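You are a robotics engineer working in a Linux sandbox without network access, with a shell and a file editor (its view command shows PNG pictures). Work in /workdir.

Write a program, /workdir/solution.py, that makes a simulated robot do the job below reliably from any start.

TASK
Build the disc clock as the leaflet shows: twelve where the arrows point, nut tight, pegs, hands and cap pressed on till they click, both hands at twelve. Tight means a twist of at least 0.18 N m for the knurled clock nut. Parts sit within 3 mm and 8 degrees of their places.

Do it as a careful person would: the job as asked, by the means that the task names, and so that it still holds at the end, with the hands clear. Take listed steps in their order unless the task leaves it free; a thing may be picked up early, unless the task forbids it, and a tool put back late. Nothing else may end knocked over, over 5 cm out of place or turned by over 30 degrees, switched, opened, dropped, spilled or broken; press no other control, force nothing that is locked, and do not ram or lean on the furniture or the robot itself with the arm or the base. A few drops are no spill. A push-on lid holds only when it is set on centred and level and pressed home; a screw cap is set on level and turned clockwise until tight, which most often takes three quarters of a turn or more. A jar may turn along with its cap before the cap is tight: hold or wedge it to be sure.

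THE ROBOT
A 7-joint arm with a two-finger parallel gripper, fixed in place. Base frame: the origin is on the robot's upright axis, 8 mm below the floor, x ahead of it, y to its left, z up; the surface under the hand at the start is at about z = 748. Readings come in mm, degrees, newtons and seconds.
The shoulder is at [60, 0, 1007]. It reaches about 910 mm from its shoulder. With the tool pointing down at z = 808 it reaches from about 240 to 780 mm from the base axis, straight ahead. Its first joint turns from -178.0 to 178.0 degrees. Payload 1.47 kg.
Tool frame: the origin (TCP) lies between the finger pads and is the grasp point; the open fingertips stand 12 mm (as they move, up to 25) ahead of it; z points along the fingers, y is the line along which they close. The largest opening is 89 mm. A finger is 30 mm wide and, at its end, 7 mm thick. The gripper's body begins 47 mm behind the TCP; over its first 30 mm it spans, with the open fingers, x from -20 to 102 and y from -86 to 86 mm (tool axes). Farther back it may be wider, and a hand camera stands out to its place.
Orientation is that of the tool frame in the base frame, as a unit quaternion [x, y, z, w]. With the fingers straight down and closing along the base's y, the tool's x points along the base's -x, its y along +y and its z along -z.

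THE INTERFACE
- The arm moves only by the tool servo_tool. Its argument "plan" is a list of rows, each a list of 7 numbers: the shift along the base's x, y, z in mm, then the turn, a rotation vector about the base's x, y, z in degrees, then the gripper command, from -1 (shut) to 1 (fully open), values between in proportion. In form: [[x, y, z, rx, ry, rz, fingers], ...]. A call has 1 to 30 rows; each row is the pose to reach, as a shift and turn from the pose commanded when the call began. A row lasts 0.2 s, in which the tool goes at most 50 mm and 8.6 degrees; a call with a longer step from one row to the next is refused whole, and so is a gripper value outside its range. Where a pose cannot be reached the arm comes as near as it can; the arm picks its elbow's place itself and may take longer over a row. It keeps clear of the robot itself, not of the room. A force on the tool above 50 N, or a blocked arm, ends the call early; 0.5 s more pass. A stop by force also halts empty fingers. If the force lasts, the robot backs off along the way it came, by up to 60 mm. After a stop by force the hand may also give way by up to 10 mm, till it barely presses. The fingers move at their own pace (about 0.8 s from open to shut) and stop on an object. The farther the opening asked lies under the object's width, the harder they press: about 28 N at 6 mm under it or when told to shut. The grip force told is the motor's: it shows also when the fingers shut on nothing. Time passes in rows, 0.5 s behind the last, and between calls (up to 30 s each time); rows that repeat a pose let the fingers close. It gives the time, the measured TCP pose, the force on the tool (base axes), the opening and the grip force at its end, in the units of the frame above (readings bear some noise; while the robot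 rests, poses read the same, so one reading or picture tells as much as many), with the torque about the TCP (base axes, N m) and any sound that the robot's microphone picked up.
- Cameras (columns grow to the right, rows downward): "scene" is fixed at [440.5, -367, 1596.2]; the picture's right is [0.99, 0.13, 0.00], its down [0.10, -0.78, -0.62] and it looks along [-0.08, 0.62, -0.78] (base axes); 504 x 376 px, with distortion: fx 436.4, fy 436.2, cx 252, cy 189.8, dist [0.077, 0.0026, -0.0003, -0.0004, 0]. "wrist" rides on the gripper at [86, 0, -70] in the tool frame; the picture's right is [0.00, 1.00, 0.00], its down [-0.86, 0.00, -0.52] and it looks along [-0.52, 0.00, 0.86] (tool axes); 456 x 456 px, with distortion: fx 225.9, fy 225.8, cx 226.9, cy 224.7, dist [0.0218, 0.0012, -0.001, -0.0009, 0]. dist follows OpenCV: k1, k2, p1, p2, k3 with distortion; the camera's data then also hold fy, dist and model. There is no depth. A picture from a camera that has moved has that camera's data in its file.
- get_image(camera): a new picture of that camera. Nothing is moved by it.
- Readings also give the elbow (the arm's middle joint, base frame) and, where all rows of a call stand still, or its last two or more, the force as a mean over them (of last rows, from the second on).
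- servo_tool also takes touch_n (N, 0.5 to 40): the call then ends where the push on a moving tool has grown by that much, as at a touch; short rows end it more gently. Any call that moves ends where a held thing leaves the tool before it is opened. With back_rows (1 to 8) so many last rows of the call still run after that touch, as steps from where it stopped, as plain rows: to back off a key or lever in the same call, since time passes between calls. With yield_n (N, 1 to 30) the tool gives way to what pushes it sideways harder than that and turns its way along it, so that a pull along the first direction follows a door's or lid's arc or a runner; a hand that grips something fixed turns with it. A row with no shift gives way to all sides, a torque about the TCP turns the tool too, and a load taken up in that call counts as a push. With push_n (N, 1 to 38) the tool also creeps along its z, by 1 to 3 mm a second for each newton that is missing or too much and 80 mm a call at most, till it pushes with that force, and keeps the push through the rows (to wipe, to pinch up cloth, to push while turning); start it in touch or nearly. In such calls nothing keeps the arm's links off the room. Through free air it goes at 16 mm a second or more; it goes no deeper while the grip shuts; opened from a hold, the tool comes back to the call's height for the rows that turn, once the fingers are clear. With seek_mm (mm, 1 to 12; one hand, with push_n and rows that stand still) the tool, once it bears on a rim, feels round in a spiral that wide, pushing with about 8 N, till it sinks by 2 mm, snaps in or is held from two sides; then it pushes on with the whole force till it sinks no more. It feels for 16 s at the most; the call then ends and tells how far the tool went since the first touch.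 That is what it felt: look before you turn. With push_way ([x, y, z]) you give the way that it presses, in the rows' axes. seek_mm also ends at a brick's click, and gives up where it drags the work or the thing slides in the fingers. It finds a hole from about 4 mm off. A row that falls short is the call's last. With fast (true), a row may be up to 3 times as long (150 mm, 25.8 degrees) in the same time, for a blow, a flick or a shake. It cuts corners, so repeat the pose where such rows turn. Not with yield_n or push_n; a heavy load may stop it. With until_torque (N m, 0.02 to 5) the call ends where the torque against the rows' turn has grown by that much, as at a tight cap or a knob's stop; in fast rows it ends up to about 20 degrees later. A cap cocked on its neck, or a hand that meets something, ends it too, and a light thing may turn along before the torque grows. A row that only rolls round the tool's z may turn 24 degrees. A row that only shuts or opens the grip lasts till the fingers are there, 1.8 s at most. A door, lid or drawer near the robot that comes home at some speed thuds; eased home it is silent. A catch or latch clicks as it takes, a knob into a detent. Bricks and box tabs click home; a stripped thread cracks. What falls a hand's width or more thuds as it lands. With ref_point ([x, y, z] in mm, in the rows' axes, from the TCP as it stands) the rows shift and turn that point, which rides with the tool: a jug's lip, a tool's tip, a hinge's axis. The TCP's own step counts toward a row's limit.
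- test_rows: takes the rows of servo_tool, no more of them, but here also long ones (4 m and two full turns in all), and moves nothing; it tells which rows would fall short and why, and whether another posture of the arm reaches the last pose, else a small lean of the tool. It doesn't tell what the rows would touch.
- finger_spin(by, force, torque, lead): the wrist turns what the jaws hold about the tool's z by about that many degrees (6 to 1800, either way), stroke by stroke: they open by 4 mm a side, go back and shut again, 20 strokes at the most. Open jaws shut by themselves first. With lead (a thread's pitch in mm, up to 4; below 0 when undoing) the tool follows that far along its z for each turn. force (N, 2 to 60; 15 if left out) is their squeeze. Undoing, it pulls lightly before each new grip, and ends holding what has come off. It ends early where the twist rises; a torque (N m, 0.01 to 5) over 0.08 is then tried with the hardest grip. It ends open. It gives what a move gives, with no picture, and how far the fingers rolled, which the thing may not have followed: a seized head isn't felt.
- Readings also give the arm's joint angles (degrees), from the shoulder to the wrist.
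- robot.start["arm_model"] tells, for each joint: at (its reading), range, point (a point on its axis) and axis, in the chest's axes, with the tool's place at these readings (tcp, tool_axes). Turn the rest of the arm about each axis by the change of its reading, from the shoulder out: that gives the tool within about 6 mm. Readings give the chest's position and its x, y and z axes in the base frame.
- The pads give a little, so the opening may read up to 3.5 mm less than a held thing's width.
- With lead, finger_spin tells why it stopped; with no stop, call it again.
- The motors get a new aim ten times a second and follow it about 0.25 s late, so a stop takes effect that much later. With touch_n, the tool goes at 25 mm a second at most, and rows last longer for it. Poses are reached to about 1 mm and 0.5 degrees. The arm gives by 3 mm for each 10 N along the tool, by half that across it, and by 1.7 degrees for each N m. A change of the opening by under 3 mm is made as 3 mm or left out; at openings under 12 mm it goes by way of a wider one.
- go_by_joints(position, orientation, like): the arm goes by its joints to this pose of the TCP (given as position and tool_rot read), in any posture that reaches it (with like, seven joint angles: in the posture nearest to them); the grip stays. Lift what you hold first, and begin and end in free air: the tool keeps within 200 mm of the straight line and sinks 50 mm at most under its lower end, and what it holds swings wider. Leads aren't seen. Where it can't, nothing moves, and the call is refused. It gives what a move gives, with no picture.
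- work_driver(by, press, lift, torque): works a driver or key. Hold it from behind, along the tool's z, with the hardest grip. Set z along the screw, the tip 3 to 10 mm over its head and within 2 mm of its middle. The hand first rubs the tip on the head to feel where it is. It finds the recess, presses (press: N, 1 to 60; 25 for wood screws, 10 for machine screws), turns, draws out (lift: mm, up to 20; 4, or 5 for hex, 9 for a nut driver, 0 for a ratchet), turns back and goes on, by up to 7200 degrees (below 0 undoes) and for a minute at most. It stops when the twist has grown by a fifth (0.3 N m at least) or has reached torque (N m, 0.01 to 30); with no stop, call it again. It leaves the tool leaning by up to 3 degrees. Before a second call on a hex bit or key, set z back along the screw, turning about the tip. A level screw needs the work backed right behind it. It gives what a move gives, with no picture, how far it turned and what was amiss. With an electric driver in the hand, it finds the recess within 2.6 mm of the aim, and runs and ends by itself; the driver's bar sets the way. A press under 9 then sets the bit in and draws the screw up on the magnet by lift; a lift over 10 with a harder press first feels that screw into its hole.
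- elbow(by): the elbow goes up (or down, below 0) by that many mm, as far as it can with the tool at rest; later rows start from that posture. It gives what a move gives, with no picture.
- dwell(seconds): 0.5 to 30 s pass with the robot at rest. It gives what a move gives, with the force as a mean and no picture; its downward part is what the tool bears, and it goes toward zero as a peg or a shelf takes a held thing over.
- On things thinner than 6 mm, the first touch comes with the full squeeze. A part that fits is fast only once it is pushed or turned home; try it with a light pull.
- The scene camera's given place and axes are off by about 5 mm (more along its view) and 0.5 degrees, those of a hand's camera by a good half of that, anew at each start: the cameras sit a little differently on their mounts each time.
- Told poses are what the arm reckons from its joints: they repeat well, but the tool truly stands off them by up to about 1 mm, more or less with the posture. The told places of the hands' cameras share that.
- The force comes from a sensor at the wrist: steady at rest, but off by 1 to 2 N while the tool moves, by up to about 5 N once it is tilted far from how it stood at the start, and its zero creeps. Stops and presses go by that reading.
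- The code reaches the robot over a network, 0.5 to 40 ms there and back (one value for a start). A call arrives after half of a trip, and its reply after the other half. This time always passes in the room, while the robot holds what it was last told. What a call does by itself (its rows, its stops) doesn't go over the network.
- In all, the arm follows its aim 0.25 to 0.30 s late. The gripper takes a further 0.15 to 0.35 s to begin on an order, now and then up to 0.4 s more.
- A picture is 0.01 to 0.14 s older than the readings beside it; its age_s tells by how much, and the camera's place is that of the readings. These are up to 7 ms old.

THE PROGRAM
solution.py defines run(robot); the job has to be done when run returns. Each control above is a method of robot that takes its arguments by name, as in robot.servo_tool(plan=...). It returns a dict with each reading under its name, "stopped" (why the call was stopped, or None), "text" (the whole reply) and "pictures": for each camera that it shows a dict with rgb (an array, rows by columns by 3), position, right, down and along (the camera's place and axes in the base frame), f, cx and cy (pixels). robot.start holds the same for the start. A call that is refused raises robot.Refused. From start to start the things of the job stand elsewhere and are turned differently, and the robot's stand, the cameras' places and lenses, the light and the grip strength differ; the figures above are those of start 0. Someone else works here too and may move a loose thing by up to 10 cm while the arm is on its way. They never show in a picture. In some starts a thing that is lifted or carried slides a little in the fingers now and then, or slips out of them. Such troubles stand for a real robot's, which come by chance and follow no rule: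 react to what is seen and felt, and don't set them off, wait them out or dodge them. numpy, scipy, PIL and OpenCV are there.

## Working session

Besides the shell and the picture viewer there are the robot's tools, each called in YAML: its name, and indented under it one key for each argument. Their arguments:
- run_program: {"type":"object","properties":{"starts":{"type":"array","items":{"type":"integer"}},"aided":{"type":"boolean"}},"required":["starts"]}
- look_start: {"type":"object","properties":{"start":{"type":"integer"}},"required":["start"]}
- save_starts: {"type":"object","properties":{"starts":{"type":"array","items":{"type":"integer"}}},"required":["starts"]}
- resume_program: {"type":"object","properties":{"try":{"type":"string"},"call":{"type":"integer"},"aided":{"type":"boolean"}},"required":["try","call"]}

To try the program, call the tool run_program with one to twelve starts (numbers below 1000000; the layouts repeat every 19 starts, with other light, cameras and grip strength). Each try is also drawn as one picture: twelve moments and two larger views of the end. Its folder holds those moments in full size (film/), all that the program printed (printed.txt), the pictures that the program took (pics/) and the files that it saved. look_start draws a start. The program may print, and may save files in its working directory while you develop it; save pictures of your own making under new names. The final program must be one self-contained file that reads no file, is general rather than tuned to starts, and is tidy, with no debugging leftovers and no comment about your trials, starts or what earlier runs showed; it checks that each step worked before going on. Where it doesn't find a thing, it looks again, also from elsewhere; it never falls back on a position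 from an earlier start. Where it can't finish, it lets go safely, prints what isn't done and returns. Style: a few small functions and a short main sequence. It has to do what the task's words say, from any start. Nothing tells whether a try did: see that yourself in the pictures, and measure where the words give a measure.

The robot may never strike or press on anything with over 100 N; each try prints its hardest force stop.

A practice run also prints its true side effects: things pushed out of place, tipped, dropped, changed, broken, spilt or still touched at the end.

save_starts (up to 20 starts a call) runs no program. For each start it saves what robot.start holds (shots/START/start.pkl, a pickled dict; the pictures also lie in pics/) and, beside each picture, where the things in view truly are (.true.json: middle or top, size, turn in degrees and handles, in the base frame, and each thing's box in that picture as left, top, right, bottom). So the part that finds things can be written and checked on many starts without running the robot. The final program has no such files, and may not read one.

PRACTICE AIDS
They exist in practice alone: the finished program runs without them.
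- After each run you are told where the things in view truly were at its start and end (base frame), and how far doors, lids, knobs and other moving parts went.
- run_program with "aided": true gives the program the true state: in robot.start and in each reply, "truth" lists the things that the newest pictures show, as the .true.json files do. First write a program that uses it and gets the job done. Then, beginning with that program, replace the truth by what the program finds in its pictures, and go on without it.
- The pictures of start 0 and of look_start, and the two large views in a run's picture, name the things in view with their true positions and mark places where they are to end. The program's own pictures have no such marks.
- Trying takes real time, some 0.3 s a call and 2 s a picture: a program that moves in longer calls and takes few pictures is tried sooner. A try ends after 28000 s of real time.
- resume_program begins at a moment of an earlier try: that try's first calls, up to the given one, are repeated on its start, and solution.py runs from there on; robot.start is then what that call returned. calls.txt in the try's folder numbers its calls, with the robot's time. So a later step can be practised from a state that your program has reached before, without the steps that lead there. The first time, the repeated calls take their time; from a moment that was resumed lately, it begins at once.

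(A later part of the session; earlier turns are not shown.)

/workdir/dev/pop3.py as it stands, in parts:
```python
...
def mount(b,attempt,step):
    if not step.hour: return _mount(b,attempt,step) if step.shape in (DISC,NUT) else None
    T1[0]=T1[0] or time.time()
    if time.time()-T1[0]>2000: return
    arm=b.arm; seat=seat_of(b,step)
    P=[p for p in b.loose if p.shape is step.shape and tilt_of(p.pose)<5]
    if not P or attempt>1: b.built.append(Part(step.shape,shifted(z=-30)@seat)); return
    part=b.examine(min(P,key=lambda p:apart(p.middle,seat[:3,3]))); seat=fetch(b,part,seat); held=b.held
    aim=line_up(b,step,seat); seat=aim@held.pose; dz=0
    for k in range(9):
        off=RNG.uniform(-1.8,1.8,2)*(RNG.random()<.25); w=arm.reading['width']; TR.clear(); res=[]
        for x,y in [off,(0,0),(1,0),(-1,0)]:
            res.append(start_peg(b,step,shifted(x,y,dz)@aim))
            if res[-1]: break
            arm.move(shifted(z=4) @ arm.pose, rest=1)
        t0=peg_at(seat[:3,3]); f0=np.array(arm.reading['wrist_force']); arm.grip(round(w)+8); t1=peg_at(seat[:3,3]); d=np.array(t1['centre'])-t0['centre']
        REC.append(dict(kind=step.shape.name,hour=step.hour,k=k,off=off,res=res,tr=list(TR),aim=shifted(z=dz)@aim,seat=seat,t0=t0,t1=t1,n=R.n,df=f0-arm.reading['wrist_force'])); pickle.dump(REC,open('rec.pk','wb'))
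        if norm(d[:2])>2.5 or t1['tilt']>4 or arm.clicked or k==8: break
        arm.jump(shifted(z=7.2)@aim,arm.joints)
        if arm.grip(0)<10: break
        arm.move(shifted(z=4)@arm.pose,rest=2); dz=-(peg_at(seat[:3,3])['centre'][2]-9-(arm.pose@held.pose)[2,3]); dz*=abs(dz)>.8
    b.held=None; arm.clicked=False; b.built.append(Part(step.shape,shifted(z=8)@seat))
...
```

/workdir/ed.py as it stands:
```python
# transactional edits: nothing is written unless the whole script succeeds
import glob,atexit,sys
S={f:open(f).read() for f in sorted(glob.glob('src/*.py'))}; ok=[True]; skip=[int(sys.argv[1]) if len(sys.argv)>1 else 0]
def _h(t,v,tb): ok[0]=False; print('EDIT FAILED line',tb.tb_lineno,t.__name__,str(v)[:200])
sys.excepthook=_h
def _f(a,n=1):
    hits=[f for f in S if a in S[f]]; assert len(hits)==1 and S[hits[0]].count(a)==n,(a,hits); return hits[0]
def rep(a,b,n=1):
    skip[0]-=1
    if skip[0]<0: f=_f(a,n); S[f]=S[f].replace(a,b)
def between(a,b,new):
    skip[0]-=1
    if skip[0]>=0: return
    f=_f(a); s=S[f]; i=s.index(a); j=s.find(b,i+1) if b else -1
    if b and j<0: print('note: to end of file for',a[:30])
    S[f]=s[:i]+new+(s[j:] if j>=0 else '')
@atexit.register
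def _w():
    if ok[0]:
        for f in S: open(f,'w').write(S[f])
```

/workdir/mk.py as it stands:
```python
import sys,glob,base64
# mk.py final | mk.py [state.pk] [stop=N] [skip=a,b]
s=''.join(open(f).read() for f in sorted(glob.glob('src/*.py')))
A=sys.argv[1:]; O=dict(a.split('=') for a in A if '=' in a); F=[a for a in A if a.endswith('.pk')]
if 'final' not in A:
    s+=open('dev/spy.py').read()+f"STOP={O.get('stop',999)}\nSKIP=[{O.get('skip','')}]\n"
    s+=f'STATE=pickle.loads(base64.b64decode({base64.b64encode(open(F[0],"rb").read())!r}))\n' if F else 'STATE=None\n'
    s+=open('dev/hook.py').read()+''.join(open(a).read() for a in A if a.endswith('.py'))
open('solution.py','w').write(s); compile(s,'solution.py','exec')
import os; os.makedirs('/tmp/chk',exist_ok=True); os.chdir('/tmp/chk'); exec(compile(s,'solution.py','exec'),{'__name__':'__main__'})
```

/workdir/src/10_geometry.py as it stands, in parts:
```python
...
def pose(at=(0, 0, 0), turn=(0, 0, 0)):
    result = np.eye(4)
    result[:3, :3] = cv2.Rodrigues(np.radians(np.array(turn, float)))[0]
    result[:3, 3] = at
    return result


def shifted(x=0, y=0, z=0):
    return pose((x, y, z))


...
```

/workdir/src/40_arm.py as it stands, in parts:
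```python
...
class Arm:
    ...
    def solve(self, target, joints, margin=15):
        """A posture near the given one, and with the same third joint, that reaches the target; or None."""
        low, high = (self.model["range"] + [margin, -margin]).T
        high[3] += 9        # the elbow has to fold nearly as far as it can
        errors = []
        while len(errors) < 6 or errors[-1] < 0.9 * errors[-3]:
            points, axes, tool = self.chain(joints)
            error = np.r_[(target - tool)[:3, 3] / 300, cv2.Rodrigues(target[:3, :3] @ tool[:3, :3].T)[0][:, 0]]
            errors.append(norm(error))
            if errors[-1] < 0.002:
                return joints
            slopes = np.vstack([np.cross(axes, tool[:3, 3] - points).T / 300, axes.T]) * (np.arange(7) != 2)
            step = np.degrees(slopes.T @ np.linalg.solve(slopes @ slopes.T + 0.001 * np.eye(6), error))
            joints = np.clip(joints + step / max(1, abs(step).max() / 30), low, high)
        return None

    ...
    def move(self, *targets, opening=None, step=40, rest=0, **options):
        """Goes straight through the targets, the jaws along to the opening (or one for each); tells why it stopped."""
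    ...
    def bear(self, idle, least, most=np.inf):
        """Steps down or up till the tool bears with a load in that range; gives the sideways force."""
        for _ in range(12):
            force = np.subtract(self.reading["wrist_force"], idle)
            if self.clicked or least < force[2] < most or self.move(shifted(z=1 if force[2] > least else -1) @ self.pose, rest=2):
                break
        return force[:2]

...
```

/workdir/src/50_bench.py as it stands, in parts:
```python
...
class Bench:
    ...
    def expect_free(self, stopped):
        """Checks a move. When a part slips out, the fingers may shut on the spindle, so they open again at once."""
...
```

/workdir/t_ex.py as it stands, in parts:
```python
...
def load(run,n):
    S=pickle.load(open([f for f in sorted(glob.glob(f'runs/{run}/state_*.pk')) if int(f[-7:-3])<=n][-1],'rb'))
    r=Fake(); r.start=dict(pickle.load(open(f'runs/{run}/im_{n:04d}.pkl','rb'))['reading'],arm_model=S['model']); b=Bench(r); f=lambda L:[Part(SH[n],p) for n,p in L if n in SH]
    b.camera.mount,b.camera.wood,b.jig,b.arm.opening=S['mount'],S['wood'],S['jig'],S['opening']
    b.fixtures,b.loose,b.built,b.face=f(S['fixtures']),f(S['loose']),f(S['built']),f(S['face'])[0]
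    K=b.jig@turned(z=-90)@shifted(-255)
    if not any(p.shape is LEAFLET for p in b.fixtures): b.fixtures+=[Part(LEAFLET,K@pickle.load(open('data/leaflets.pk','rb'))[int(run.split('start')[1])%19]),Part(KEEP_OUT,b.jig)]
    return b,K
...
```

```bash
cd /workdir && cat > t_pop3.py <<'EOF'
import pickle,glob,sys,numpy as np
np.set_printoptions(suppress=True,precision=1,linewidth=200)
A=[]
for f in sorted(sum((glob.glob(f'runs/{r}*/rec.pk') for r in sys.argv[1:] if r.isdigit()),[])):
    for r in pickle.load(open(f,'rb')):
        d=np.array(r['t1']['centre'])-r['t0']['centre']; r['pop']=np.hypot(*d[:2])>2.5 or r['t1']['tilt']>20; r['trav']=r['tr'][-1][1][2]-r['tr'][-2][1][2]; r['dz']=d[2]; A.append(r)
        if r['pop'] or r['t1']['tilt']>4 or len(r['res'])>1:
            print('POP' if r['pop'] else '',f[14:17],r['n'],r['kind'][:3],r['k'],r['off'],[int(x) for x in r['res']],*[f"{p[2]-r['aim'][2,3]:.1f}:{F[2]:.1f}/{np.hypot(*F[:2]):.1f}" for a,p,F,n in r['tr'][-9:]],r['df'],r['t0']['tilt'],r['t1']['tilt'])
print(len(A),sum(r['pop'] for r in A)); print(np.histogram([r['trav'] for r in A],np.arange(0,3.1,.3))[0],np.histogram([r['df'][2] for r in A],np.arange(0,2.5,.25))[0],np.unique([r['dz'] for r in A],return_counts=True))
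EOF
python t_pop3.py 054
```

```text
 100 219 red 0 [ 0. -0.] [0, 1] 6.8:1.4/0.3 4.9:3.8/1.0 5.4:1.5/0.4 7.0:1.4/0.2 5.1:4.3/0.7 6.1:1.1/0.2 [0.2 0.2 0.9] 0 0
 100 268 red 1 [-0. -0.] [0, 0, 0, 0] 7.6:1.3/0.2 5.5:3.7/0.8 6.0:0.8/0.2 7.4:1.1/0.4 5.3:4.2/0.5 6.1:0.7/0.4 6.5:1.7/0.9 5.1:4.0/0.7 5.6:1.4/0.5 [0.1 0.1 0.1] 3 5
POP 100 336 red 0 [0. 0.] [0, 0, 0, 0] 5.1:4.9/1.3 5.8:1.2/0.4 6.8:1.5/1.1 4.8:4.7/2.1 5.3:1.6/0.7 7.0:2.2/2.1 6.4:1.5/0.6 4.7:3.9/1.2 5.2:1.5/0.3 [0.1 0.2 0. ] 2 43
POP 100 403 red 0 [0. 0.] [0, 0, 0, 0] 5.2:4.3/1.2 6.1:1.5/0.4 7.4:1.5/1.2 5.1:4.3/1.7 5.6:1.3/0.5 6.5:1.4/1.5 6.4:1.3/0.3 4.8:3.9/0.9 5.4:1.5/0.6 [ 0.   0.  -0.1] 0 42
 100 466 red 0 [ 0. -0.] [0, 0, 1] 6.7:1.2/0.2 5.0:3.8/1.0 5.5:1.3/0.4 6.4:1.3/0.1 4.4:5.1/1.8 4.8:1.6/0.3 6.0:1.7/0.4 4.9:3.7/0.9 6.1:0.9/0.4 [0.1 0.  0.8] 1 1
POP 100 520 red 1 [ 0. -0.] [0, 0, 0, 0] 5.3:4.3/0.8 5.9:0.8/0.4 7.7:2.0/1.8 6.6:2.1/0.2 5.1:4.4/1.2 5.7:0.9/0.2 6.7:1.7/0.1 5.2:4.4/1.1 5.7:1.3/0.4 [0.1 0.  0. ] 2 42
POP 100 605 bro 1 [ 0. -0.] [0, 0, 0, 0] 5.9:1.7/0.4 4.6:4.6/0.9 5.1:1.1/0.4 6.7:1.2/0.8 4.5:5.2/1.9 5.3:1.0/0.4 6.0:2.1/0.2 5.8:3.8/0.3 6.1:1.1/0.3 [-0.2  0.2 -0.1] 3 16
POP 100 674 bro 0 [-0.  0.] [0, 0, 0, 0] 6.1:1.5/0.0 4.3:5.0/2.1 4.7:1.0/0.1 6.6:1.2/0.1 4.8:3.8/0.8 5.1:0.9/0.5 6.2:1.7/0.1 5.9:5.4/1.9 6.3:0.7/0.4 [-0.2  0.1 -0.2] 4 37
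POP 100 735 bro 0 [-1.6 -0.6] [0, 0, 0, 0] 6.9:1.2/0.2 5.5:3.7/0.8 5.9:0.7/0.3 7.4:1.1/0.5 5.3:3.7/0.8 5.7:0.7/0.3 6.6:1.2/0.5 6.2:3.9/0.7 6.5:1.5/0.1 [ 0.1  0.2 -0.1] 2 17
POP 100 812 bro 0 [ 0. -0.] [0, 0, 0, 0] 4.1:4.4/1.4 4.4:0.9/0.5 5.1:1.6/2.4 5.6:1.6/0.2 4.0:4.4/1.1 4.3:1.2/0.3 5.7:1.6/0.2 3.9:4.2/1.0 4.3:1.1/0.6 [ 0.   0.1 -0.3] 1 31
POP 100 886 bro 0 [ 0. -0.] [0, 0, 0, 0] 6.4:1.5/0.4 7.8:2.0/1.6 7.3:1.7/1.7 7.3:1.2/0.4 5.8:3.6/0.8 6.2:1.3/0.3 7.7:1.3/0.8 5.9:4.2/1.1 6.3:1.2/0.3 [ 0.  -0.2  0.1] 2 90
 108 216 red 0 [1.  0.1] [0, 1] 7.3:1.3/0.7 5.6:3.7/0.8 6.2:1.3/0.1 6.5:1.2/0.3 5.0:4.6/1.4 6.1:1.2/0.1 [ 0.2 -0.1  1.2] 2 3
 108 270 red 1 [ 0. -0.] [0, 0, 0, 1] 5.8:1.5/0.4 4.2:4.1/0.4 4.9:1.0/0.4 5.4:1.3/0.3 4.3:3.8/0.8 4.7:1.2/0.1 5.0:2.2/1.2 4.3:3.7/2.0 5.3:1.0/2.8 [3.1 1.1 0.9] 0 2
 108 297 red 2 [ 0. -0.] [0, 1] 5.9:2.0/0.3 4.6:3.8/0.7 5.2:1.0/0.3 6.5:1.1/0.5 4.2:4.7/1.3 5.2:1.5/0.1 [0.1 0.2 1.2] 1 2
POP 108 353 red 3 [0. 0.] [0, 0, 0, 0] 5.7:1.5/0.8 4.3:3.7/0.4 4.9:1.2/0.5 6.0:1.1/0.9 4.2:3.7/1.1 5.0:1.2/0.1 4.8:2.1/0.3 4.5:3.7/0.5 5.0:0.7/0.3 [ 0.1 -0.1 -0.1] 2 33
POP 108 411 red 0 [ 0. -0.] [0, 0, 0, 0] 7.1:1.7/0.3 5.5:3.6/0.7 5.9:1.4/0.4 6.6:1.1/0.5 4.8:3.6/1.2 5.3:1.4/0.4 5.9:2.0/0.1 5.6:4.1/1.1 6.0:1.1/0.4 [ 0.2  0.1 -0.2] 5 28
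 108 462 red 0 [-0. -0.] [0, 0, 1] 6.7:1.7/0.4 5.5:3.7/1.0 6.1:1.5/0.4 6.9:1.8/0.1 5.7:4.2/0.9 6.5:1.2/0.5 6.6:1.4/0.5 5.1:4.6/1.7 6.1:1.1/0.3 [ 0.1 -0.1  1.1] 1 1
 108 506 red 1 [0. 0.] [0, 0, 1] 5.0:4.1/1.3 5.5:1.3/0.1 6.4:1.2/0.4 4.8:4.1/1.7 5.3:1.2/0.0 6.6:1.9/1.3 6.2:1.6/1.1 4.8:4.4/1.7 6.0:0.8/0.1 [0.  0.4 0.5] 3 4
 108 543 red 2 [0. 0.] [0, 0, 1] 6.5:1.1/0.2 5.1:4.7/1.4 5.7:1.4/0.2 5.4:2.6/0.9 5.0:4.3/1.7 5.6:1.3/0.3 6.5:1.5/0.7 4.9:4.8/2.9 6.4:0.8/0.6 [0.  0.2 0.6] 4 6
 108 644 bro 0 [0. 0.] [0, 0, 0, 0] 5.2:4.3/1.1 5.6:1.3/0.4 6.6:1.4/3.3 6.8:1.2/0.1 5.2:4.0/1.1 5.5:1.2/0.1 7.2:1.2/1.2 5.1:4.2/1.4 5.6:1.2/0.4 [0. 0. 0.] 1 1
POP 108 703 bro 1 [0. 0.] [0, 0, 0, 0] 3.4:3.8/0.9 3.8:0.8/0.5 5.9:1.1/2.6 5.4:1.3/0.2 3.8:3.7/0.7 4.1:1.2/0.2 4.5:2.1/0.4 3.4:3.7/0.6 3.8:0.9/0.6 [-0.1  0.  -0.1] 0 90
 108 745 bro 0 [ 0. -0.] [0, 1] 6.8:1.4/0.3 5.6:3.6/1.1 6.0:1.1/0.1 7.3:1.1/0.5 5.6:4.0/1.2 7.0:0.7/0.1 [0.  0.2 0.6] 1 1
POP 108 808 bro 2 [0. 0.] [0, 0, 1] 4.2:3.9/1.3 4.6:1.1/0.1 5.8:1.4/0.4 4.2:3.6/0.9 4.9:1.2/0.4 5.5:1.5/2.1 5.3:1.3/0.6 3.2:4.9/1.7 4.4:1.3/0.4 [ 0.  -0.4  1.4] 6 91
POP 108 882 bro 0 [-0.2  0.2] [0, 0, 0, 0] 5.2:3.8/0.7 5.5:1.3/0.4 7.4:1.2/1.4 6.7:1.8/0.5 5.3:3.7/0.7 5.7:1.4/0.3 6.2:1.8/0.3 5.1:4.1/0.5 5.6:1.0/0.4 [-0.2 -0.1 -0.2] 2 90
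POP 108 947 bro 0 [-0. -0.] [0, 0, 0, 0] 6.3:2.0/0.3 4.8:5.3/1.4 5.3:1.4/0.4 6.9:1.5/0.4 5.3:3.8/1.1 5.7:1.1/0.1 6.2:1.5/0.4 5.9:3.8/1.2 6.1:0.9/0.2 [ 0.1 -0.1  0. ] 0 35
POP 110 250 red 0 [0. 0.] [0, 0, 0, 0] 5.3:4.5/0.9 5.8:1.3/0.3 6.9:1.8/2.7 7.6:1.3/0.4 5.0:4.1/1.1 5.5:0.8/0.4 6.9:2.0/0.9 6.7:4.4/0.6 6.9:1.6/0.7 [ 0.1  0.1 -0.1] 3 23
 110 311 red 0 [-0.  0.] [0, 0, 0, 1] 6.4:1.1/0.0 4.6:4.1/1.2 5.3:1.4/0.4 6.5:1.5/0.5 4.6:4.1/1.1 5.2:1.3/0.6 6.2:1.3/0.2 4.2:4.0/1.0 5.2:1.0/0.4 [0.3 0.1 0.8] 0 1
 110 345 red 1 [-0.9  0.8] [0, 1] 7.0:1.8/2.7 6.3:1.3/0.5 4.7:4.7/1.4 5.4:1.3/0.3 6.1:1.2/0.4 4.1:5.5/2.3 5.2:0.8/0.9 [-0.5 -0.7  1.1] 1 2
POP 110 401 red 2 [ 1.3 -0.7] [0, 0, 0, 0] 4.7:4.0/1.3 5.3:1.1/0.2 6.6:1.7/1.5 6.3:1.1/0.6 4.3:4.1/1.0 5.1:1.3/0.1 5.6:1.5/0.9 4.8:4.9/0.5 5.2:1.6/1.3 [0.1 0.  0.2] 1 90
POP 110 467 red 0 [0. 0.] [0, 0, 0, 0] 17.3:2.5/1.2 17.3:4.8/1.6 17.2:0.7/0.5 17.2:2.1/0.8 17.2:4.1/0.7 17.2:0.0/0.4 17.1:2.6/1.0 17.0:4.3/1.2 17.1:0.9/1.1 [0.5 1.4 6. ] 90 89
 110 526 red 1 [-0. -0.] [0, 1] 6.5:1.5/0.8 5.1:4.1/1.2 6.0:1.4/0.5 6.7:1.6/0.3 5.0:3.9/0.9 6.2:0.9/0.8 [ 0.  -0.2  0.9] 3 4
POP 110 580 red 2 [0. 0.] [0, 0, 0, 0] 5.5:1.5/0.4 3.7:4.8/1.2 4.2:1.5/0.9 5.4:1.4/0.8 3.8:4.1/0.6 4.3:1.2/0.9 5.2:1.1/0.5 4.6:5.0/1.1 5.2:0.9/0.3 [-0.1 -0.1  0.2] 3 89
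 110 638 bro 0 [ 1.3 -0. ] [0, 0, 1] 6.5:1.7/0.1 4.9:4.1/0.9 5.7:1.1/0.2 6.4:1.2/0.8 4.3:5.4/1.8 5.1:1.4/0.4 6.4:1.4/0.6 4.7:4.5/1.3 6.5:0.9/0.4 [0.1 0.  0.8] 1 1
 110 666 bro 1 [0. 0.] [0, 1] 6.5:1.2/0.3 5.0:4.5/1.8 5.4:1.4/0.7 6.7:1.5/0.4 4.4:6.1/1.9 5.6:1.0/0.2 [-0.3 -0.4  1.3] 1 2
POP 110 715 bro 2 [-0.  0.] [0, 0, 0, 0] 5.9:1.8/0.2 4.4:4.0/1.0 5.1:1.2/0.2 5.5:1.9/0.2 4.4:3.8/0.6 4.8:1.4/0.3 5.2:2.0/0.3 5.0:3.9/0.7 5.3:1.0/0.2 [ 0.3 -0.2  0.1] 4 25
POP 110 778 bro 0 [-0.  0.] [0, 0, 0, 0] 7.2:1.1/0.5 5.7:3.7/0.9 6.2:1.3/0.4 6.9:1.7/0.3 5.5:4.0/1.0 6.3:1.3/0.1 6.4:1.8/0.1 4.9:4.2/1.2 5.3:1.6/0.5 [-0.1  0.  -0.3] 5 91
POP 110 852 bro 0 [0. 0.] [0, 0, 0, 0] 7.6:1.7/0.3 6.3:4.5/0.9 7.1:1.2/0.4 7.5:1.4/0.6 6.1:4.2/1.4 6.5:1.4/0.7 6.7:2.1/0.8 6.4:4.0/1.2 6.8:0.8/0.4 [ 0.1 -0.1 -0.1] 2 26
POP 110 918 bro 0 [-0. -0.] [0, 0, 0, 0] 5.7:2.0/0.1 4.9:3.7/0.7 5.4:1.3/0.6 6.2:1.2/0.1 4.5:4.4/1.4 5.3:0.8/0.4 5.3:1.4/0.7 4.9:5.0/1.2 5.3:1.3/0.1 [-0.1  0.  -0.1] 1 90
 115 257 red 0 [-1.3 -1.2] [0, 0, 1] 6.7:1.4/0.6 6.4:3.9/0.4 6.8:1.0/0.2 6.9:1.9/0.4 6.1:4.0/1.3 6.5:1.3/0.6 7.9:1.1/0.2 6.0:4.1/1.0 7.2:1.2/0.0 [-0.4 -0.1  1. ] 2 2
POP 115 310 red 2 [-0.  0.] [0, 0, 1] 7.4:1.4/0.1 6.3:3.6/0.4 7.1:0.7/0.2 7.2:1.9/0.1 6.0:4.0/0.9 6.5:1.5/0.4 7.5:1.8/0.4 5.8:4.7/1.0 7.4:0.7/0.4 [-0.2  0.   0.5] 8 90
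 115 369 red 0 [0. 0.] [0, 0, 0, 1] 6.8:2.0/0.2 5.5:3.6/0.6 6.3:1.1/0.4 6.7:1.5/0.3 5.3:4.0/0.9 6.1:1.4/0.1 5.7:2.1/0.5 5.5:4.6/0.8 6.5:1.2/0.5 [ 0.2 -0.2  1. ] 1 2
POP 115 413 red 1 [-0. -0.] [0, 0, 0, 0] 6.8:1.4/0.5 5.5:4.1/1.0 6.0:1.5/0.2 5.8:2.5/0.3 5.2:3.8/0.7 5.7:1.4/0.6 6.1:2.2/0.6 5.9:4.3/1.9 6.4:0.7/0.3 [-0.1  0.   0. ] 1 27
 115 482 red 0 [-0.  0.] [0, 0, 0, 1] 5.5:3.9/1.2 6.2:1.4/0.4 7.2:1.1/1.5 7.0:1.1/1.1 5.1:4.0/1.0 5.9:1.2/0.2 6.8:1.7/1.2 5.1:4.7/0.7 6.4:1.1/2.0 [2.2 0.  1.3] 2 1
 115 553 red 4 [-0.  0.] [0, 0, 1] 6.8:1.8/0.4 5.4:4.1/1.0 6.1:1.2/0.4 6.6:1.4/0.6 5.1:4.2/1.5 5.6:1.5/0.4 7.0:1.3/0.8 5.2:4.3/2.9 6.1:1.2/0.2 [-0.1  0.   1.3] 2 3
 115 584 red 5 [ 0. -0.] [0, 1] 6.7:1.7/1.0 4.8:4.4/2.5 5.4:1.5/0.3 6.3:2.1/1.6 6.2:1.2/0.8 4.6:4.9/1.6 6.5:0.8/0.6 [0.1 0.  0.8] 3 3
 115 628 red 6 [ 0. -0.] [0, 0, 0, 1] 6.4:1.4/0.3 5.3:3.7/0.9 6.0:1.5/0.4 6.7:1.5/0.4 5.3:3.7/1.4 5.9:1.1/0.1 6.5:1.1/0.5 4.8:5.0/1.8 6.8:0.7/0.2 [0.3 0.1 0.5] 1 1
POP 115 672 red 7 [0. 0.] [0, 0, 0, 0] 6.9:1.6/0.3 5.4:4.3/1.6 6.3:1.3/0.4 7.1:1.9/0.5 5.1:5.1/1.9 5.9:1.6/0.1 6.0:1.4/0.5 5.6:4.6/1.8 6.1:1.2/0.2 [0. 0. 0.] 3 1
POP 115 737 red 0 [-0.3 -0.7] [0, 0, 0, 0] 7.2:1.5/0.1 5.3:4.4/1.2 6.1:1.4/0.3 6.6:1.8/0.1 5.1:4.4/1.0 5.6:1.5/0.4 6.1:2.2/0.4 5.9:4.7/1.3 6.4:0.6/0.4 [-0.1  0.  -0.2] 3 90
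POP 115 815 bro 0 [-0. -0.] [0, 0, 0, 0] 4.3:0.7/0.2 6.2:1.1/1.3 5.1:1.5/2.9 7.1:1.5/3.3 4.6:4.4/4.3 5.0:0.9/1.7 6.4:2.5/0.1 6.2:4.3/1.2 6.5:1.3/0.6 [ 0.1  0.  -0.1] 3 19
 115 888 bro 0 [-0. -0.] [0, 0, 0, 0] 6.4:1.2/0.2 4.3:4.5/0.7 4.7:0.7/0.3 5.4:1.6/0.3 4.5:3.5/0.8 4.8:0.5/0.6 5.8:1.7/0.5 4.4:3.9/0.6 4.7:1.4/0.4 [-0.1  0.1  0.1] 3 4
POP 115 936 bro 1 [-0.  0.] [0, 0, 0, 0] 5.9:1.3/0.2 4.3:4.1/1.1 4.6:1.2/0.4 5.8:1.2/0.2 4.1:3.7/1.1 4.4:1.0/0.6 5.9:1.6/0.6 5.5:3.9/0.8 5.9:0.7/0.4 [0.  0.  0.1] 7 97
POP 115 1019 bro 0 [1.5 0.5] [0, 0, 0, 0] 6.7:2.1/0.2 5.6:4.0/0.9 6.1:0.8/0.3 7.1:1.4/0.3 5.4:3.6/1.3 6.0:0.6/0.2 6.7:1.9/0.4 6.4:4.2/0.6 6.7:0.7/0.1 [-0.1  0.   0.1] 2 91
POP 115 1082 bro 0 [-0. -0.] [0, 0, 0, 0] 6.0:1.9/0.2 4.5:4.4/1.5 5.0:0.9/0.2 6.1:1.1/0.2 4.3:4.3/1.3 4.8:0.9/0.2 5.6:2.7/0.3 5.4:5.2/1.4 5.7:0.7/0.4 [-0.1 -0.1  0.1] 3 0
60 30
[ 7 23  1 18  4  3  3  1  0  0] [16  0  7  7 10  4  0  0  0] (array([-8., -7., -6., -5., -4., -3., -2.,  0.,  1.,  2.]), array([ 2,  3,  6,  5,  6,  3,  4,  8, 19,  4]))
```

```bash
cd /workdir
cat > /tmp/e1.py <<'EOF'
from ed import *
between('''    bench.expect_free(None)
    arm.bear(idle, 3.5)''','def start_on_spindle','''    bench.expect_free(None)
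    touch = arm.pose[2, 3]
    arm.bear(idle, 3.3)
    if arm.pose[2, 3] > touch - 0.75 or arm.clicked:
        return False
    arm.move(shifted(z=5) @ arm.pose, rest=2)
    arm.bear(idle, 0.6, 1.6)
    return True


''')
EOF
PYTHONPATH=. python /tmp/e1.py
python - <<'EOF'
s=open('dev/pop3.py').read()
s=s.replace("""            arm.move(shifted(z=4) @ arm.pose, rest=1)
""","""            arm.move(shifted(z=4) @ arm.pose, rest=1)
        else: arm.bear(arm.reading['wrist_force'],.6,1.6)
""").replace('>2000','>1500').replace('range(9)','range(7)').replace('k==8','k==6')
open('dev/pop3.py','w').write(s)
s=open('t_pop3.py').read().replace("r['tr'][-1][1][2]-r['tr'][-2][1][2]","r['tr'][-3][1][2]-r['tr'][-2][1][2]")
open('t_pop3.py','w').write(s)
EOF
ls runs/054_start110/state*; grep -c REFUSED runs/054_start110/log.txt
```

```text
runs/054_start110/state_0000.pk
runs/054_start110/state_0038.pk
runs/054_start110/state_0069.pk
runs/054_start110/state_0115.pk
runs/054_start110/state_0177.pk
runs/054_start110/state_0250.pk
runs/054_start110/state_0401.pk
runs/054_start110/state_0467.pk
runs/054_start110/state_0580.pk
runs/054_start110/state_0715.pk
runs/054_start110/state_0778.pk
runs/054_start110/state_0852.pk
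runs/054_start110/state_0918.pk
0
```

```bash
cd /workdir && python mk.py runs/054_start110/state_0177.pk dev/pop3.py && echo ok
```

```text
ok
```

resume_program:
  try: "054_start110"
  call: 177
  aided: true

```text
start 110: the program ran to its end; ended at 1354 s after 759 calls; force stops 0; side effects: none; picture: runs/055_start110/film.png
truly, at the start (base frame, mm): clock face middle [456.0, 174.0, 780.0], turned -87.0 degrees; brown centre disc middle [585.0, -259.0, 764.0], turned -90.0 degrees; small brown peg middle [331.0, -226.0, 754.0], turned 91.0 degrees; small brown peg middle [354.0, -306.0, 762.0], turned -87.0 degrees; small brown peg middle [319.0, -388.0, 754.0], turned 132.0 degrees; small brown peg middle [519.0, -460.0, 754.0], turned 27.0 degrees; small brown peg middle [401.0, -254.0, 762.0], turned -87.0 degrees; small brown peg middle [403.0, -304.0, 762.0], turned -87.0 degrees; small brown peg middle [406.0, -354.0, 762.0], turned -87.0 degrees; small brown peg middle [408.0, -404.0, 762.0], turned -87.0 degrees; large red peg middle [451.0, -252.0, 762.0], turned -87.0 degrees; large red peg middle [490.0, -280.0, 757.0], turned 158.0 degrees; large red peg middle [456.0, -352.0, 762.0], turned -87.0 degrees; large red peg middle [343.0, -491.0, 757.0], turned -77.0 degrees; knurled clock nut middle [530.0, -258.0, 765.0], turned -87.0 degrees; short blue hour hand middle [578.0, -356.0, 760.0], turned -96.0 degrees
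truly, at the end (base frame, mm): clock face middle [467.0, -81.0, 785.0], turned -87.0 degrees; brown centre disc middle [467.0, -81.0, 796.0], turned -75.0 degrees; small brown peg middle [331.0, -226.0, 754.0], turned 91.0 degrees; small brown peg middle [529.0, -147.0, 800.0], turned -77.0 degrees; small brown peg middle [319.0, -388.0, 754.0], turned 132.0 degrees; small brown peg middle [519.0, -460.0, 754.0], turned 27.0 degrees; small brown peg middle [526.0, -124.0, 800.0], turned -102.0 degrees; small brown peg middle [403.0, -304.0, 762.0], turned -87.0 degrees; small brown peg middle [538.0, -36.0, 799.0], turned -29.0 degrees; small brown peg middle [431.0, -155.0, 803.0], turned -60.0 degrees; large red peg middle [550.0, -76.0, 803.0], turned -63.0 degrees; large red peg middle [471.0, -163.0, 801.0], turned 164.0 degrees; large red peg middle [563.0, 113.0, 756.0], turned 87.0 degrees; knurled clock nut middle [468.0, -81.0, 803.0], turned -97.0 degrees; short blue hour hand middle [578.0, -356.0, 760.0], turned -96.0 degrees; long green minute hand middle [573.0, -393.0, 765.0], turned -87.0 degrees
```

```bash
cd /workdir && python t_pop3.py 055
```

```text
 110 223 red 0 [ 0. -0.] [0, 0, 1] 6.7:1.6/0.9 6.2:4.1/1.4 6.7:1.6/0.6 6.3:3.7/0.9 7.3:1.5/2.7 6.8:1.6/0.7 4.7:4.7/0.6 7.0:1.1/0.1 [-0.3  0.   1. ] 1 1
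 110 243 red 1 [-1.8 -0.4] [1] 6.6:1.1/2.1 6.7:1.1/0.9 4.1:4.5/1.1 6.5:0.7/0.9 [-0.2  0.8  0.5] 5 5
POP 110 322 red 3 [ 0.9 -1.4] [1] 4.8:1.6/0.6 3.5:4.5/1.2 5.0:0.8/0.3 [-0.6  0.3  0.9] 3 71
POP 110 399 red 3 [0. 0.] [1] 5.8:1.4/0.6 4.2:4.7/1.3 6.3:0.7/0.6 [ 0.4 -0.2  0.4] 5 24
POP 110 492 red 3 [-0.  0.] [0, 1] 4.4:2.2/0.8 3.8:4.5/1.2 5.6:1.7/0.5 4.0:3.8/0.7 5.8:1.6/0.4 [0.  0.  1.3] 6 42
 110 567 bro 3 [-1.1  0.3] [1] 5.6:2.2/0.2 4.8:4.1/0.9 6.7:0.8/0.5 [ 0.5 -0.4  0.8] 4 5
 110 621 bro 1 [ 0. -0.] [0, 1] 5.6:3.9/0.6 5.6:3.9/0.6 6.5:1.6/0.9 4.5:4.1/0.7 6.2:1.0/0.3 [0.2 0.  0.8] 2 2
 110 705 bro 6 [ 1.6 -1.3] [0, 1] 5.2:1.6/0.4 4.9:4.0/1.3 5.8:1.5/0.1 4.4:3.3/0.2 5.7:1.5/0.2 [0.  0.  1.3] 2 3
 110 763 bro 1 [-0.  0.] [0, 1] 5.6:2.3/0.1 5.1:3.8/1.0 7.0:1.3/0.4 5.3:4.5/1.7 6.8:0.8/0.4 [0.  0.1 0.6] 0 0
 110 805 bro 4 [0. 0.] [1] 6.7:1.4/0.5 5.2:4.5/1.3 6.6:1.1/0.7 [0.7 0.1 0.7] 4 5
 110 897 bro 3 [-1.5 -1. ] [0, 1] 5.0:2.5/0.1 4.7:4.8/0.9 5.5:1.8/2.1 5.6:1.5/0.3 4.2:4.0/1.1 5.7:0.8/0.5 [0.1 0.2 0.9] 1 1
 110 936 bro 4 [-0. -0.] [0, 0, 1] 5.0:1.9/0.6 4.7:4.0/0.4 4.8:2.7/0.3 4.6:4.8/1.0 5.5:2.2/1.7 5.6:2.5/0.1 4.2:4.5/0.8 6.3:0.7/0.7 [0.7 0.7 0.7] 5 6
35 3
[ 0  0  2  5 11 10  2  4  1  0] [2 2 6 9 9 6 1 0 0] (array([-1.,  0.,  1.]), array([ 2, 28,  5]))
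```

```bash
cd /workdir && cat > /tmp/a.py <<'EOF'
import pickle,glob,numpy as np
np.set_printoptions(suppress=True,precision=1,linewidth=200)
for f in sorted(glob.glob('runs/05[45]*/rec.pk')):
    for r in pickle.load(open(f,'rb')):
        if r['k']==0 and not r['off'].any():
            Rt=r['aim'][:3,:3].T
            print(f[5:8],f[14:17],r['tr'][0][3],r['kind'][:3],r['hour'],*[f"{p[2]-r['aim'][2,3]:.1f}:{F[2]:.1f} F{(Rt@F)[:2]} d{(Rt@(p-r['aim'][:3,3]))[:2]}" for a,p,F,n in r['tr'][:2]])
EOF
python /tmp/a.py; grep -v '^#' runs/055_start110/log.txt | head -8 | cut -c1-200; ./S 055_start110 193 205 190
```

```text
054 100 199 red 12 6.8:1.4 F[ 0.4 -0.2] d[ 0.6 -0.2] 4.9:3.8 F[-0.6 -0.3] d[ 0.7 -0.1]
054 100 289 red 3 7.0:1.1 F[-0.7  0.2] d[-0.   0.5] 4.8:4.0 F[-1.5  0.1] d[0.  0.7]
054 100 361 red 6 6.8:1.5 F[-0.3  0.1] d[0.2 0.2] 5.0:3.7 F[-1.3 -0.1] d[0.1 0.3]
054 100 432 red 9 6.7:1.2 F[-0.2  0. ] d[ 0.1 -0.1] 5.0:3.8 F[-1.  0.] d[ 0.  -0.6]
054 100 631 bro 2 5.8:2.2 F[-0.4 -0.3] d[-0.1  0. ] 4.6:4.0 F[-1.1 -0.3] d[0.4 0.2]
054 100 762 bro 4 5.9:1.3 F[-0.   0.2] d[ 0.5 -0.1] 4.2:4.3 F[-1.4 -0.2] d[0.7 0.1]
054 100 840 bro 10 7.5:1.4 F[-0.   0.3] d[ 0.  -0.2] 5.8:3.9 F[-1.3  0.2] d[ 0.3 -0.1]
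054 108 375 red 3 6.7:2.0 F[-0.   0.1] d[-0.1 -0.3] 5.3:3.7 F[-0.5  0.3] d[ 0.  -0.5]
054 108 436 red 6 6.7:1.7 F[-0.4  0.2] d[ 0.3 -0.2] 5.5:3.7 F[-1.   0.3] d[ 0.2 -0.4]
054 108 594 bro 1 6.7:1.4 F[ 0.2 -0.4] d[-0.  -0.3] 5.3:4.4 F[-0.6 -1. ] d[-0.2 -0.1]
054 108 727 bro 2 6.8:1.4 F[ 0.  -0.3] d[-0.1 -0.2] 5.6:3.6 F[-1.1 -0. ] d[ 0.1 -0.1]
054 108 906 bro 4 7.1:1.4 F[ 0.5 -0.8] d[ 0.5 -0.1] 5.4:3.8 F[-0.9 -0.4] d[0.5 0.2]
054 110 197 red 12 8.1:1.6 F[-0.5  2.7] d[-0.2  0.6] 7.0:1.5 F[-0.3  0.2] d[-0.5  1.1]
054 110 273 red 3 5.7:2.1 F[-0.4 -0.2] d[0.1 0.2] 4.7:4.4 F[-1.4 -0.1] d[0.4 0.1]
054 110 425 red 6 17.1:3.4 F[-1.1  0.5] d[5.3 0. ] 17.2:4.8 F[-0.8  0.9] d[5.4 1. ]
054 110 496 red 9 7.1:1.4 F[0.4 0.3] d[0.1 0.5] 5.0:4.7 F[-1.2 -0.2] d[0.5 0.2]
054 110 739 bro 2 7.3:1.2 F[ 0.2 -0.2] d[ 0.4 -0.1] 5.9:4.0 F[ 0.5 -0.3] d[ 0.7 -0. ]
054 110 804 bro 11 7.4:1.9 F[ 0.9 -0.6] d[0.2 0.2] 6.1:4.6 F[-0.8 -0. ] d[ 0.4 -0. ]
054 110 879 bro 4 5.7:2.2 F[-0.2  0.2] d[-0.1  0. ] 4.6:4.0 F[-0.9  0.2] d[0.1 0.2]
054 115 332 red 3 7.0:1.5 F[-0.4  0.5] d[ 0.2 -0.4] 5.4:4.3 F[-1.2 -0. ] d[0.5 0.2]
054 115 438 red 6 6.7:1.3 F[ 0.1 -0.5] d[-0.1 -0.3] 5.4:3.5 F[-0.9 -0.3] d[-0.1 -0.3]
054 115 762 bro 1 6.4:1.3 F[-0.1  0.1] d[0.2 0.2] 4.5:4.3 F[-1.2 -0.6] d[0.2 0.1]
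054 115 839 bro 2 6.4:1.4 F[-0.1 -0.1] d[-0.3  0.1] 4.3:4.3 F[-0.7 -0. ] d[-0.1  0.1]
054 115 1043 bro 4 6.7:1.2 F[0.7 0. ] d[ 0.4 -0.3] 4.4:4.1 F[0.4 0.2] d[0.4 0.2]
055 110 198 red 12 6.7:1.6 F[ 0.6 -0.6] d[-0.1 -0.5] 6.2:4.1 F[-1.3 -0.6] d[ 0.3 -0.3]
055 110 265 red 3 6.5:1.8 F[-0.4  0.6] d[-0.   0.2] 5.2:3.7 F[-1.6  0.4] d[-0.1  0.2]
055 110 348 red 6 5.9:2.3 F[-0.5  0.1] d[-0.2 -0.1] 4.8:3.5 F[-0.5  0.1] d[-0.1  0. ]
055 110 429 red 9 6.7:2.1 F[-0.5  0.1] d[0.4 0.3] 5.1:3.9 F[-0.9  0.2] d[0.7 0.2]
055 110 517 bro 1 6.6:2.1 F[-0.4 -0.1] d[ 0.2 -0.2] 5.5:3.9 F[-1.1 -0.1] d[ 0.6 -0.2]
055 110 732 bro 11 7.0:1.5 F[ 0.3 -0.1] d[ 0.3 -0.4] 5.8:3.7 F[-1.1 -0.4] d[ 0.6 -0.4]
055 110 830 bro 4 6.9:2.2 F[-0.3 -1. ] d[0.  0.3] 5.7:3.4 F[-0.6  0.1] d[0.3 0.2]
=== mount [('red peg', 12)] call 177 cpu 1 real 0
examined red peg [424.8 -25.4  17.6] t0 y96 m0.96 <true[ 0.2  0.5 -1. ] t0> im 183
picked sc1.16 o12 lean0 w19.6 at [-0.3 -0.  20.3] <true[ 0.5  0.3 -1. ] t0>
 fit line_up red peg [-0.  -0.2 -0. ]  m0.44
 fit find_hole hole [-1.1 -0.5  0. ]  m0.89
 start False  6.7:1.6/0.9 6.2:4.1/1.4 [0.4 0.3]
 start False  6.7:1.6/0.6 6.3:3.7/0.9 [0.3 0.4]
 start True  7.3:1.5/2.7 6.8:1.6/0.7 4.7:4.7/0.6 7.0:1.1/0.1 [-0.2 -1.4]
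 fit line_up red peg [-0. -0.2 -0. ] m0.44
 fit find_hole hole [-1.1 -0.5 0. ] m0.89
#194 go_by t446 [250.9 82.7 82.8] F [ 0.1 -1. 0.5] w 19.6 <red p [251.1 82.7 59. ] in[ 0.1 0.1 23.8] tilt 0/0> 
#195 servo {plan: 4} t447 [250.8 82.3 79.8] F [ 0.3 -0.8 0.5] w 19.6 <red p [251.1 82.7 56. ] in[ 0.5 0.1 23.8] tilt 0/0> 
#196 servo {plan: 3} t448 [250.9 82.5 78.9] F [-0.1 -0.8 0.4] w 19.6 <red p [251.1 82.7 55. ] in[ 0.3 0. 23.9] tilt 0/0> 
#197 servo {plan: 3} t449 [250.7 82.4 77.8] F [-0.6 -0.7 0.2] w 19.6 <red p [251.1 82.7 54. ] in[ 0.5 0.2 23.8] tilt 0/0> 
#198 servo {plan: 3} t450 [250.7 82.6 77.6] F [-0.3 -0.1 2.1] w 19.6 <red p [251.1 82.7 54. ] in[ 0.3 0.2 23.6] tilt 0/0> 
#199 servo {plan: 3} t452 [251. 82.9 77.1] F [-0.5 -1.1 3.8] w 19.6 <red p [251.1 82.7 54. ] in[-0.1 0.1 23.1] tilt 0/0> 
#200 servo {plan: 3} t453 [251. 82.9 77.1] F [-0.5 -2. 4.6] w 19.6 <red p [251.1 82.7 54. ] in[-0.1 0.1 23.1] tilt 0/0> 
 start False 6.7:1.6/0.9 6.2:4.1/1.4 [0.4 0.3]
#201 servo {plan: 2} t454 [250.8 82.1 78.5] F [-0.4 -0.7 0.2] w 19.6 <red p [251.1 82.7 55. ] in[ 0.7 0.1 23.5] tilt 0/0> 
#202 go_by t454 [250.9 82.5 83. ] F [ 0.1 -0.8 0.2] w 19.6 <red p [251.1 82.7 59. ] in[ 0.3 0. 24. ] tilt 0/0> 
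#203 servo {plan: 4} t456 [250.9 82.4 79.9] F [-0.3 -0.6 0.2] w 19.6 <red p [251.1 82.7 56. ] in[ 0.4 0. 23.9] tilt 0/0> 
#204 servo {plan: 3} t457 [250.6 82.3 78.7] F [-0. -0.5 0.7] w 19.6 <red p [251.1 82.7 55. ] in[ 0.6 0.3 23.7] tilt 0/0> 
#205 servo {plan: 3} t458 [250.8 82.3 77.8] F [-0.2 -0.9 0.2] w 19.6 <red p [251.1 82.7 54. ] in[ 0.5 0.1 23.8] tilt 0/0> 
```

```bash
cd /workdir && cat t_ex.py | head -40; cat src/30_vision.py
```

```text
# t_ex.py run x,y n n n : re-run take_stock on run pictures
exec(open('t_common.py').read())
class Fake: pass
SH={s.name:s for s in list(globals().values()) if isinstance(s,Shape)}
def load(run,n):
    S=pickle.load(open([f for f in sorted(glob.glob(f'runs/{run}/state_*.pk')) if int(f[-7:-3])<=n][-1],'rb'))
    r=Fake(); r.start=dict(pickle.load(open(f'runs/{run}/im_{n:04d}.pkl','rb'))['reading'],arm_model=S['model']); b=Bench(r); f=lambda L:[Part(SH[n],p) for n,p in L if n in SH]
    b.camera.mount,b.camera.wood,b.jig,b.arm.opening=S['mount'],S['wood'],S['jig'],S['opening']
    b.fixtures,b.loose,b.built,b.face=f(S['fixtures']),f(S['loose']),f(S['built']),f(S['face'])[0]
    K=b.jig@turned(z=-90)@shifted(-255)
    if not any(p.shape is LEAFLET for p in b.fixtures): b.fixtures+=[Part(LEAFLET,K@pickle.load(open('data/leaflets.pk','rb'))[int(run.split('start')[1])%19]),Part(KEEP_OUT,b.jig)]
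    return b,K
def pd(p): return f'{p.shape.name} {apply(inv(K),p.middle).round(1)} t{tilt_of(p.pose):.0f} y{bearing((inv(K)@p.pose)[:,0 if tilt_of(p.pose)<5 or p.shape.length else 2]):.0f} m{p.match:.2f}'
if sys.argv[0]=='t_ex.py':
    run=sys.argv[1]; ns=list(map(int,sys.argv[3:])); ns=ns if len(ns)>1 else [n for n in sorted(int(f[-8:-4]) for f in glob.glob(f'runs/{run}/im_*.pkl')) if n<=ns[0]][-3:]; b,K=load(run,ns[0]); c=apply(K,[*map(float,sys.argv[2].split(',')),8]); c[2]=b.relief(b.loose).under(c)+6
    vs=[rview(b.camera,run,n) for n in ns]; found=list(find_parts(vs,b.relief(b.loose),c,45,b.fixtures+b.built))
    for p in found: print(pd(p))
    sheet([draw(v,[(p.shape,p.pose) for p in found],c,50,3) for v in vs],3)
# ---------------------------------------------------------------- seeing

@dataclass
class Camera:
    mount: np.ndarray       # the true camera frame within the told one
    wood: np.ndarray        # the chroma that the kit's wood has in this light


class View:
    """A wrist picture, with where it was taken from."""

    def __init__(self, camera, picture, fingers=()):
        self.camera, self.lens = camera, picture
        self.rgb = cv2.GaussianBlur(picture["rgb"].astype(np.float32), (0, 0), 0.7)
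        self.told = pose(picture["position"])
        self.told[:3, :3] = np.transpose([picture["right"], picture["down"], picture["along"]])
        self.shade, self.chroma = np.log(self.rgb[..., 1] + 4), -np.diff(np.log(self.rgb + 4))
        self.maps = {}
        self.open = np.pad(np.ones(np.subtract(self.rgb.shape[:2], 6), np.float32), 3)
        for finger in fingers:
            self.blank(finger)

    def blank(self, corners):
        """Takes a convex thing, and what it hides, out of the picture."""
        cv2.fillConvexPoly(self.open, cv2.convexHull(self.pixels(corners).astype(np.int32)), 0)

    @property
    def frame(self):
        return self.told @ self.camera.mount

    def pixels(self, points):
        lens, local = self.lens, apply(inv(self.frame), points)
        x, y = np.moveaxis(local[..., :2] / np.maximum(local[..., 2:], 10), -1, 0)
        k1, k2, p1, p2, k3 = lens["dist"]
        r = np.minimum(x * x + y * y, 4)
        gain = 1 + r * (k1 + r * (k2 + r * k3))
        return np.stack([lens["f"] * (x * gain + 2 * p1 * x * y + p2 * (r + 2 * x * x)) + lens["cx"],
                         lens["fy"] * (y * gain + 2 * p2 * x * y + p1 * (r + 2 * y * y)) + lens["cy"]], -1)

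    def likeness(self, colour):
        """A map from -1 to 1 that is positive where the picture has that colour."""
        if colour not in self.maps:
            self.maps[colour] = np.clip(self.measure(colour), -1, 1).astype(np.float32)
        return self.maps[colour]

    def measure(self, colour):
        if colour in ("dark", "light"):
            kind = cv2.MORPH_BLACKHAT if colour == "dark" else cv2.MORPH_TOPHAT
            return cv2.morphologyEx(self.shade, kind, np.ones((23, 23))) / 0.2 - 2
        red, yellow = np.moveaxis(self.chroma - self.camera.wood, -1, 0)
        ruddy = red - 0.6 * yellow      # zero for wood and for grey things, lit or shaded
        if colour == "fringe":          # the blurred edges of red and blue things look brown
            return ndimage.binary_dilation(ndimage.binary_opening((ruddy > 0.42) | (yellow < -0.5), iterations=2), iterations=4)
        if colour == "brown":           # bright wood bleeds into the hue of small dark things
            return np.where(self.likeness("fringe"), -1, (ruddy - 0.07) / 0.07 + 0.3 * self.likeness("dark"))
        if colour == "brass":
            glare = ndimage.binary_dilation(self.rgb[..., 1] > 247, iterations=3)
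            glare &= ndimage.binary_dilation(ndimage.binary_opening(yellow > 0.5), iterations=20)
            return np.where(glare, 1, (yellow - 0.3) / 0.15)
        return {"red": (ruddy - 0.38) / 0.2,
                "green": np.minimum(-ruddy - 0.2, -red - 0.25) / 0.15,
                "blue": (-yellow - 0.48) / 0.12,
                "wood": np.minimum(yellow + 0.15, 0.2 - abs(ruddy)) / 0.1}[colour]

    def shows(self, colour, points):
        """The likeness at these points in space; 0 where they are out of sight."""
        return sample(self.likeness(colour) * self.open, self.pixels(points))


def sample(image, pixels):
    grid = pixels.astype(np.float32)
    if grid.ndim == 2:
        return cv2.remap(image, grid[None], None, cv2.INTER_LINEAR)[0]
    return cv2.remap(image, grid, None, cv2.INTER_LINEAR)


def level_grid(centre, half, pitch):
    steps = np.arange(-half, half + pitch / 2, pitch)
    return lattice(steps, steps, 0).reshape(len(steps), -1, 3) + centre


def outline(shape, where, view):
    """Points in space on the shape's silhouette, and its outward normals in the picture."""
    hulls = []
    for piece in shape.pieces:
        corners = apply(where, piece)
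        pixels = view.pixels(corners)
        order = cv2.convexHull(pixels.astype(np.float32), returnPoints=False)[:, 0]
        order = np.r_[order, order[0]]
        edges = np.diff(pixels[order], axis=0)
        lengths = norm(edges, axis=1) + 1e-9
        normals = edges[:, ::-1] * [1, -1] / lengths[:, None]
        run = np.r_[0, np.cumsum(lengths)]
        marks = np.arange(0, run[-1], max(2, run[-1] / 150))
        points = np.transpose([np.interp(marks, run, axis) for axis in corners[order].T])
        hulls.append((points, normals[np.searchsorted(run, marks, "right") - 1],
                      normals, (normals * pixels[order[:-1]]).sum(1)))
    points, normals = (np.vstack([hull[k] for hull in hulls]) for k in (0, 1))
    just_outside = view.pixels(points) + normals
    keep = sample(view.open, just_outside) > 0.99
    if shape.colour == "brown":
        keep &= sample(view.likeness("fringe"), just_outside) < 0.5
    for _, _, sides, offsets in hulls:
        keep &= (just_outside @ sides.T - offsets).max(1) > 0
    return points[keep], normals[keep]


def edge_offsets(view, colour, pixels, normals, reach):
    """How far along each normal the colour ends, in pixels, and how clearly it does."""
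    steps = np.arange(-reach - 2, reach + 2.1, 0.5)
    profile = sample(view.likeness(colour), pixels[:, None] + steps[:, None] * normals[:, None])
    total = np.cumsum(profile, 1)
    clarity = np.clip(np.minimum(total.max(1), total.max(1) - total[:, -1]) / 2, 0, 1)
    rough = steps[total.argmax(1)] + 0.25
    across = rough[:, None] + np.arange(-2.25, 2.3, 0.5)
    colours = sample(view.rgb, pixels[:, None] + across[..., None] * normals[:, None])
    contrast = colours[:, :1] - colours[:, -1:]
    cover = ((colours - colours[:, -1:]) * contrast).sum(2) / ((contrast ** 2).sum(2) + 1e-6)
    return rough + np.clip(np.clip(cover, 0, 1).sum(1) / 2 - 2.5, -1, 1), clarity


def edge_equations(shape, where, view, reach, visible):
    """Silhouette points, how fast each crosses its edge as it moves, its offset and its clarity."""
    points, normals = outline(shape, where, view)
    if visible:
        keep = visible(points, view.frame[:3, 3])
        points, normals = points[keep], normals[keep]
    if not len(points):
        return points, points, np.zeros(0), np.zeros(0)
    pixels = view.pixels(points[:, None] + np.vstack([np.zeros(3), 0.1 * np.eye(3)]))
    slopes = ((pixels[:, 1:] - pixels[:, :1]) * normals[:, None]).sum(2) / 0.1
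    return (points, slopes) + edge_offsets(view, shape.colour, pixels[:, 0], normals, reach)


def motion_rows(frame, points, slopes):
    """How the edges move with a small shift and turn along the frame's axes."""
    slopes = slopes @ frame[:3, :3]
    return np.c_[slopes, np.radians(np.cross(apply(inv(frame), points), slopes))]


def fit(shape, where, views, loose, reaches=(6, 4, 3, 2, 2), axes=np.eye(4), pivot=None, visible=None, calibrate=False):
    """Moves a shape till its silhouette lies on the pictures' edges; gives the pose and the share that does.

    loose tells how far the first guess may be off along and about the axes. With calibrate, the camera's
    seat on its mount is solved for as well.
    """
    stiffness = 1 / np.maximum(np.r_[loose, np.multiply(calibrate, [4, 4, 4, 0.5, 0.5, 0.5])], 1e-4) ** 2
    moved, match = np.zeros(12), 0
    for reach in reaches:
        hinge = placed(axes, apply(where, shape.middle if pivot is None else pivot))
        found = [edge_equations(shape, where, view, reach, visible) for view in views]
        rows = np.vstack([np.c_[motion_rows(hinge, *edges[:2]), -motion_rows(view.frame, *edges[:2])]
                          for view, edges in zip(views, found)])
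        offsets, clarity = (np.concatenate([edges[k] for edges in found]) for k in (2, 3))
        if len(offsets) < 8:
            return where, 0
        change = np.zeros(12)
        for scale in (reach, reach / 2, reach / 4):
            weighted = rows.T * clarity / (1 + ((offsets - rows @ change) / scale) ** 2)
            change = np.linalg.solve(weighted @ rows + np.diag(stiffness), weighted @ offsets - stiffness * moved)
        moved += change
        where = hinge @ pose(change[:3], change[3:6]) @ inv(hinge) @ where
        if calibrate:
            views[0].camera.mount = views[0].camera.mount @ pose(change[6:9], change[9:])
        match = np.mean(clarity * np.exp(-(offsets - rows @ change) ** 2))
    return where, match


def patches(mask, grid):
    """The connected patches of a mask over a level grid, each as its points."""
    labels, _ = ndimage.label(mask)
    return [grid[window][labels[window] == k + 1] for k, window in enumerate(ndimage.find_objects(labels))]


def wooden_things(views, centre):
    """Middle, sides (the shorter first) and the shorter side's bearing of every large wooden patch."""
    grid = level_grid(centre, 800, 2)
    for view in views:
        wood = ndimage.binary_opening(view.shows("wood", grid) > 0, iterations=2)
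        for patch in patches(wood, grid):
            middle, sides, angle = cv2.minAreaRect(patch[:, :2].astype(np.float32))
            if min(sides) > 80:
                yield np.r_[middle, centre[2]], np.sort(sides), angle + 90 * (sides[0] > sides[1]), view


def best_fit(shape, guesses, views, loose, reaches):
    fits = [fit(shape, guess, views, loose, reaches) for guess in guesses]
    return max(fits, key=lambda result: result[1], default=(None, 0))


def toward_twelve(face, views):
    """Turns the face's frame so that x points at the widest of its four numerals."""
    def ink(frame, patch):
        return np.mean([np.maximum(view.shows("dark", apply(frame, patch)), 0) for view in views])

    frames = [face @ turned(z=angle) for angle in range(0, 360, 30)]
    numeral = lattice(range(46, 66), range(-10, 11), FACE.height)
    first = max(range(3), key=lambda k: sum(ink(frame, numeral) for frame in frames[k::3]))
    return max(frames[first::3], key=lambda frame: ink(frame, lattice(range(42, 70), range(-15, 16), FACE.height)))
```

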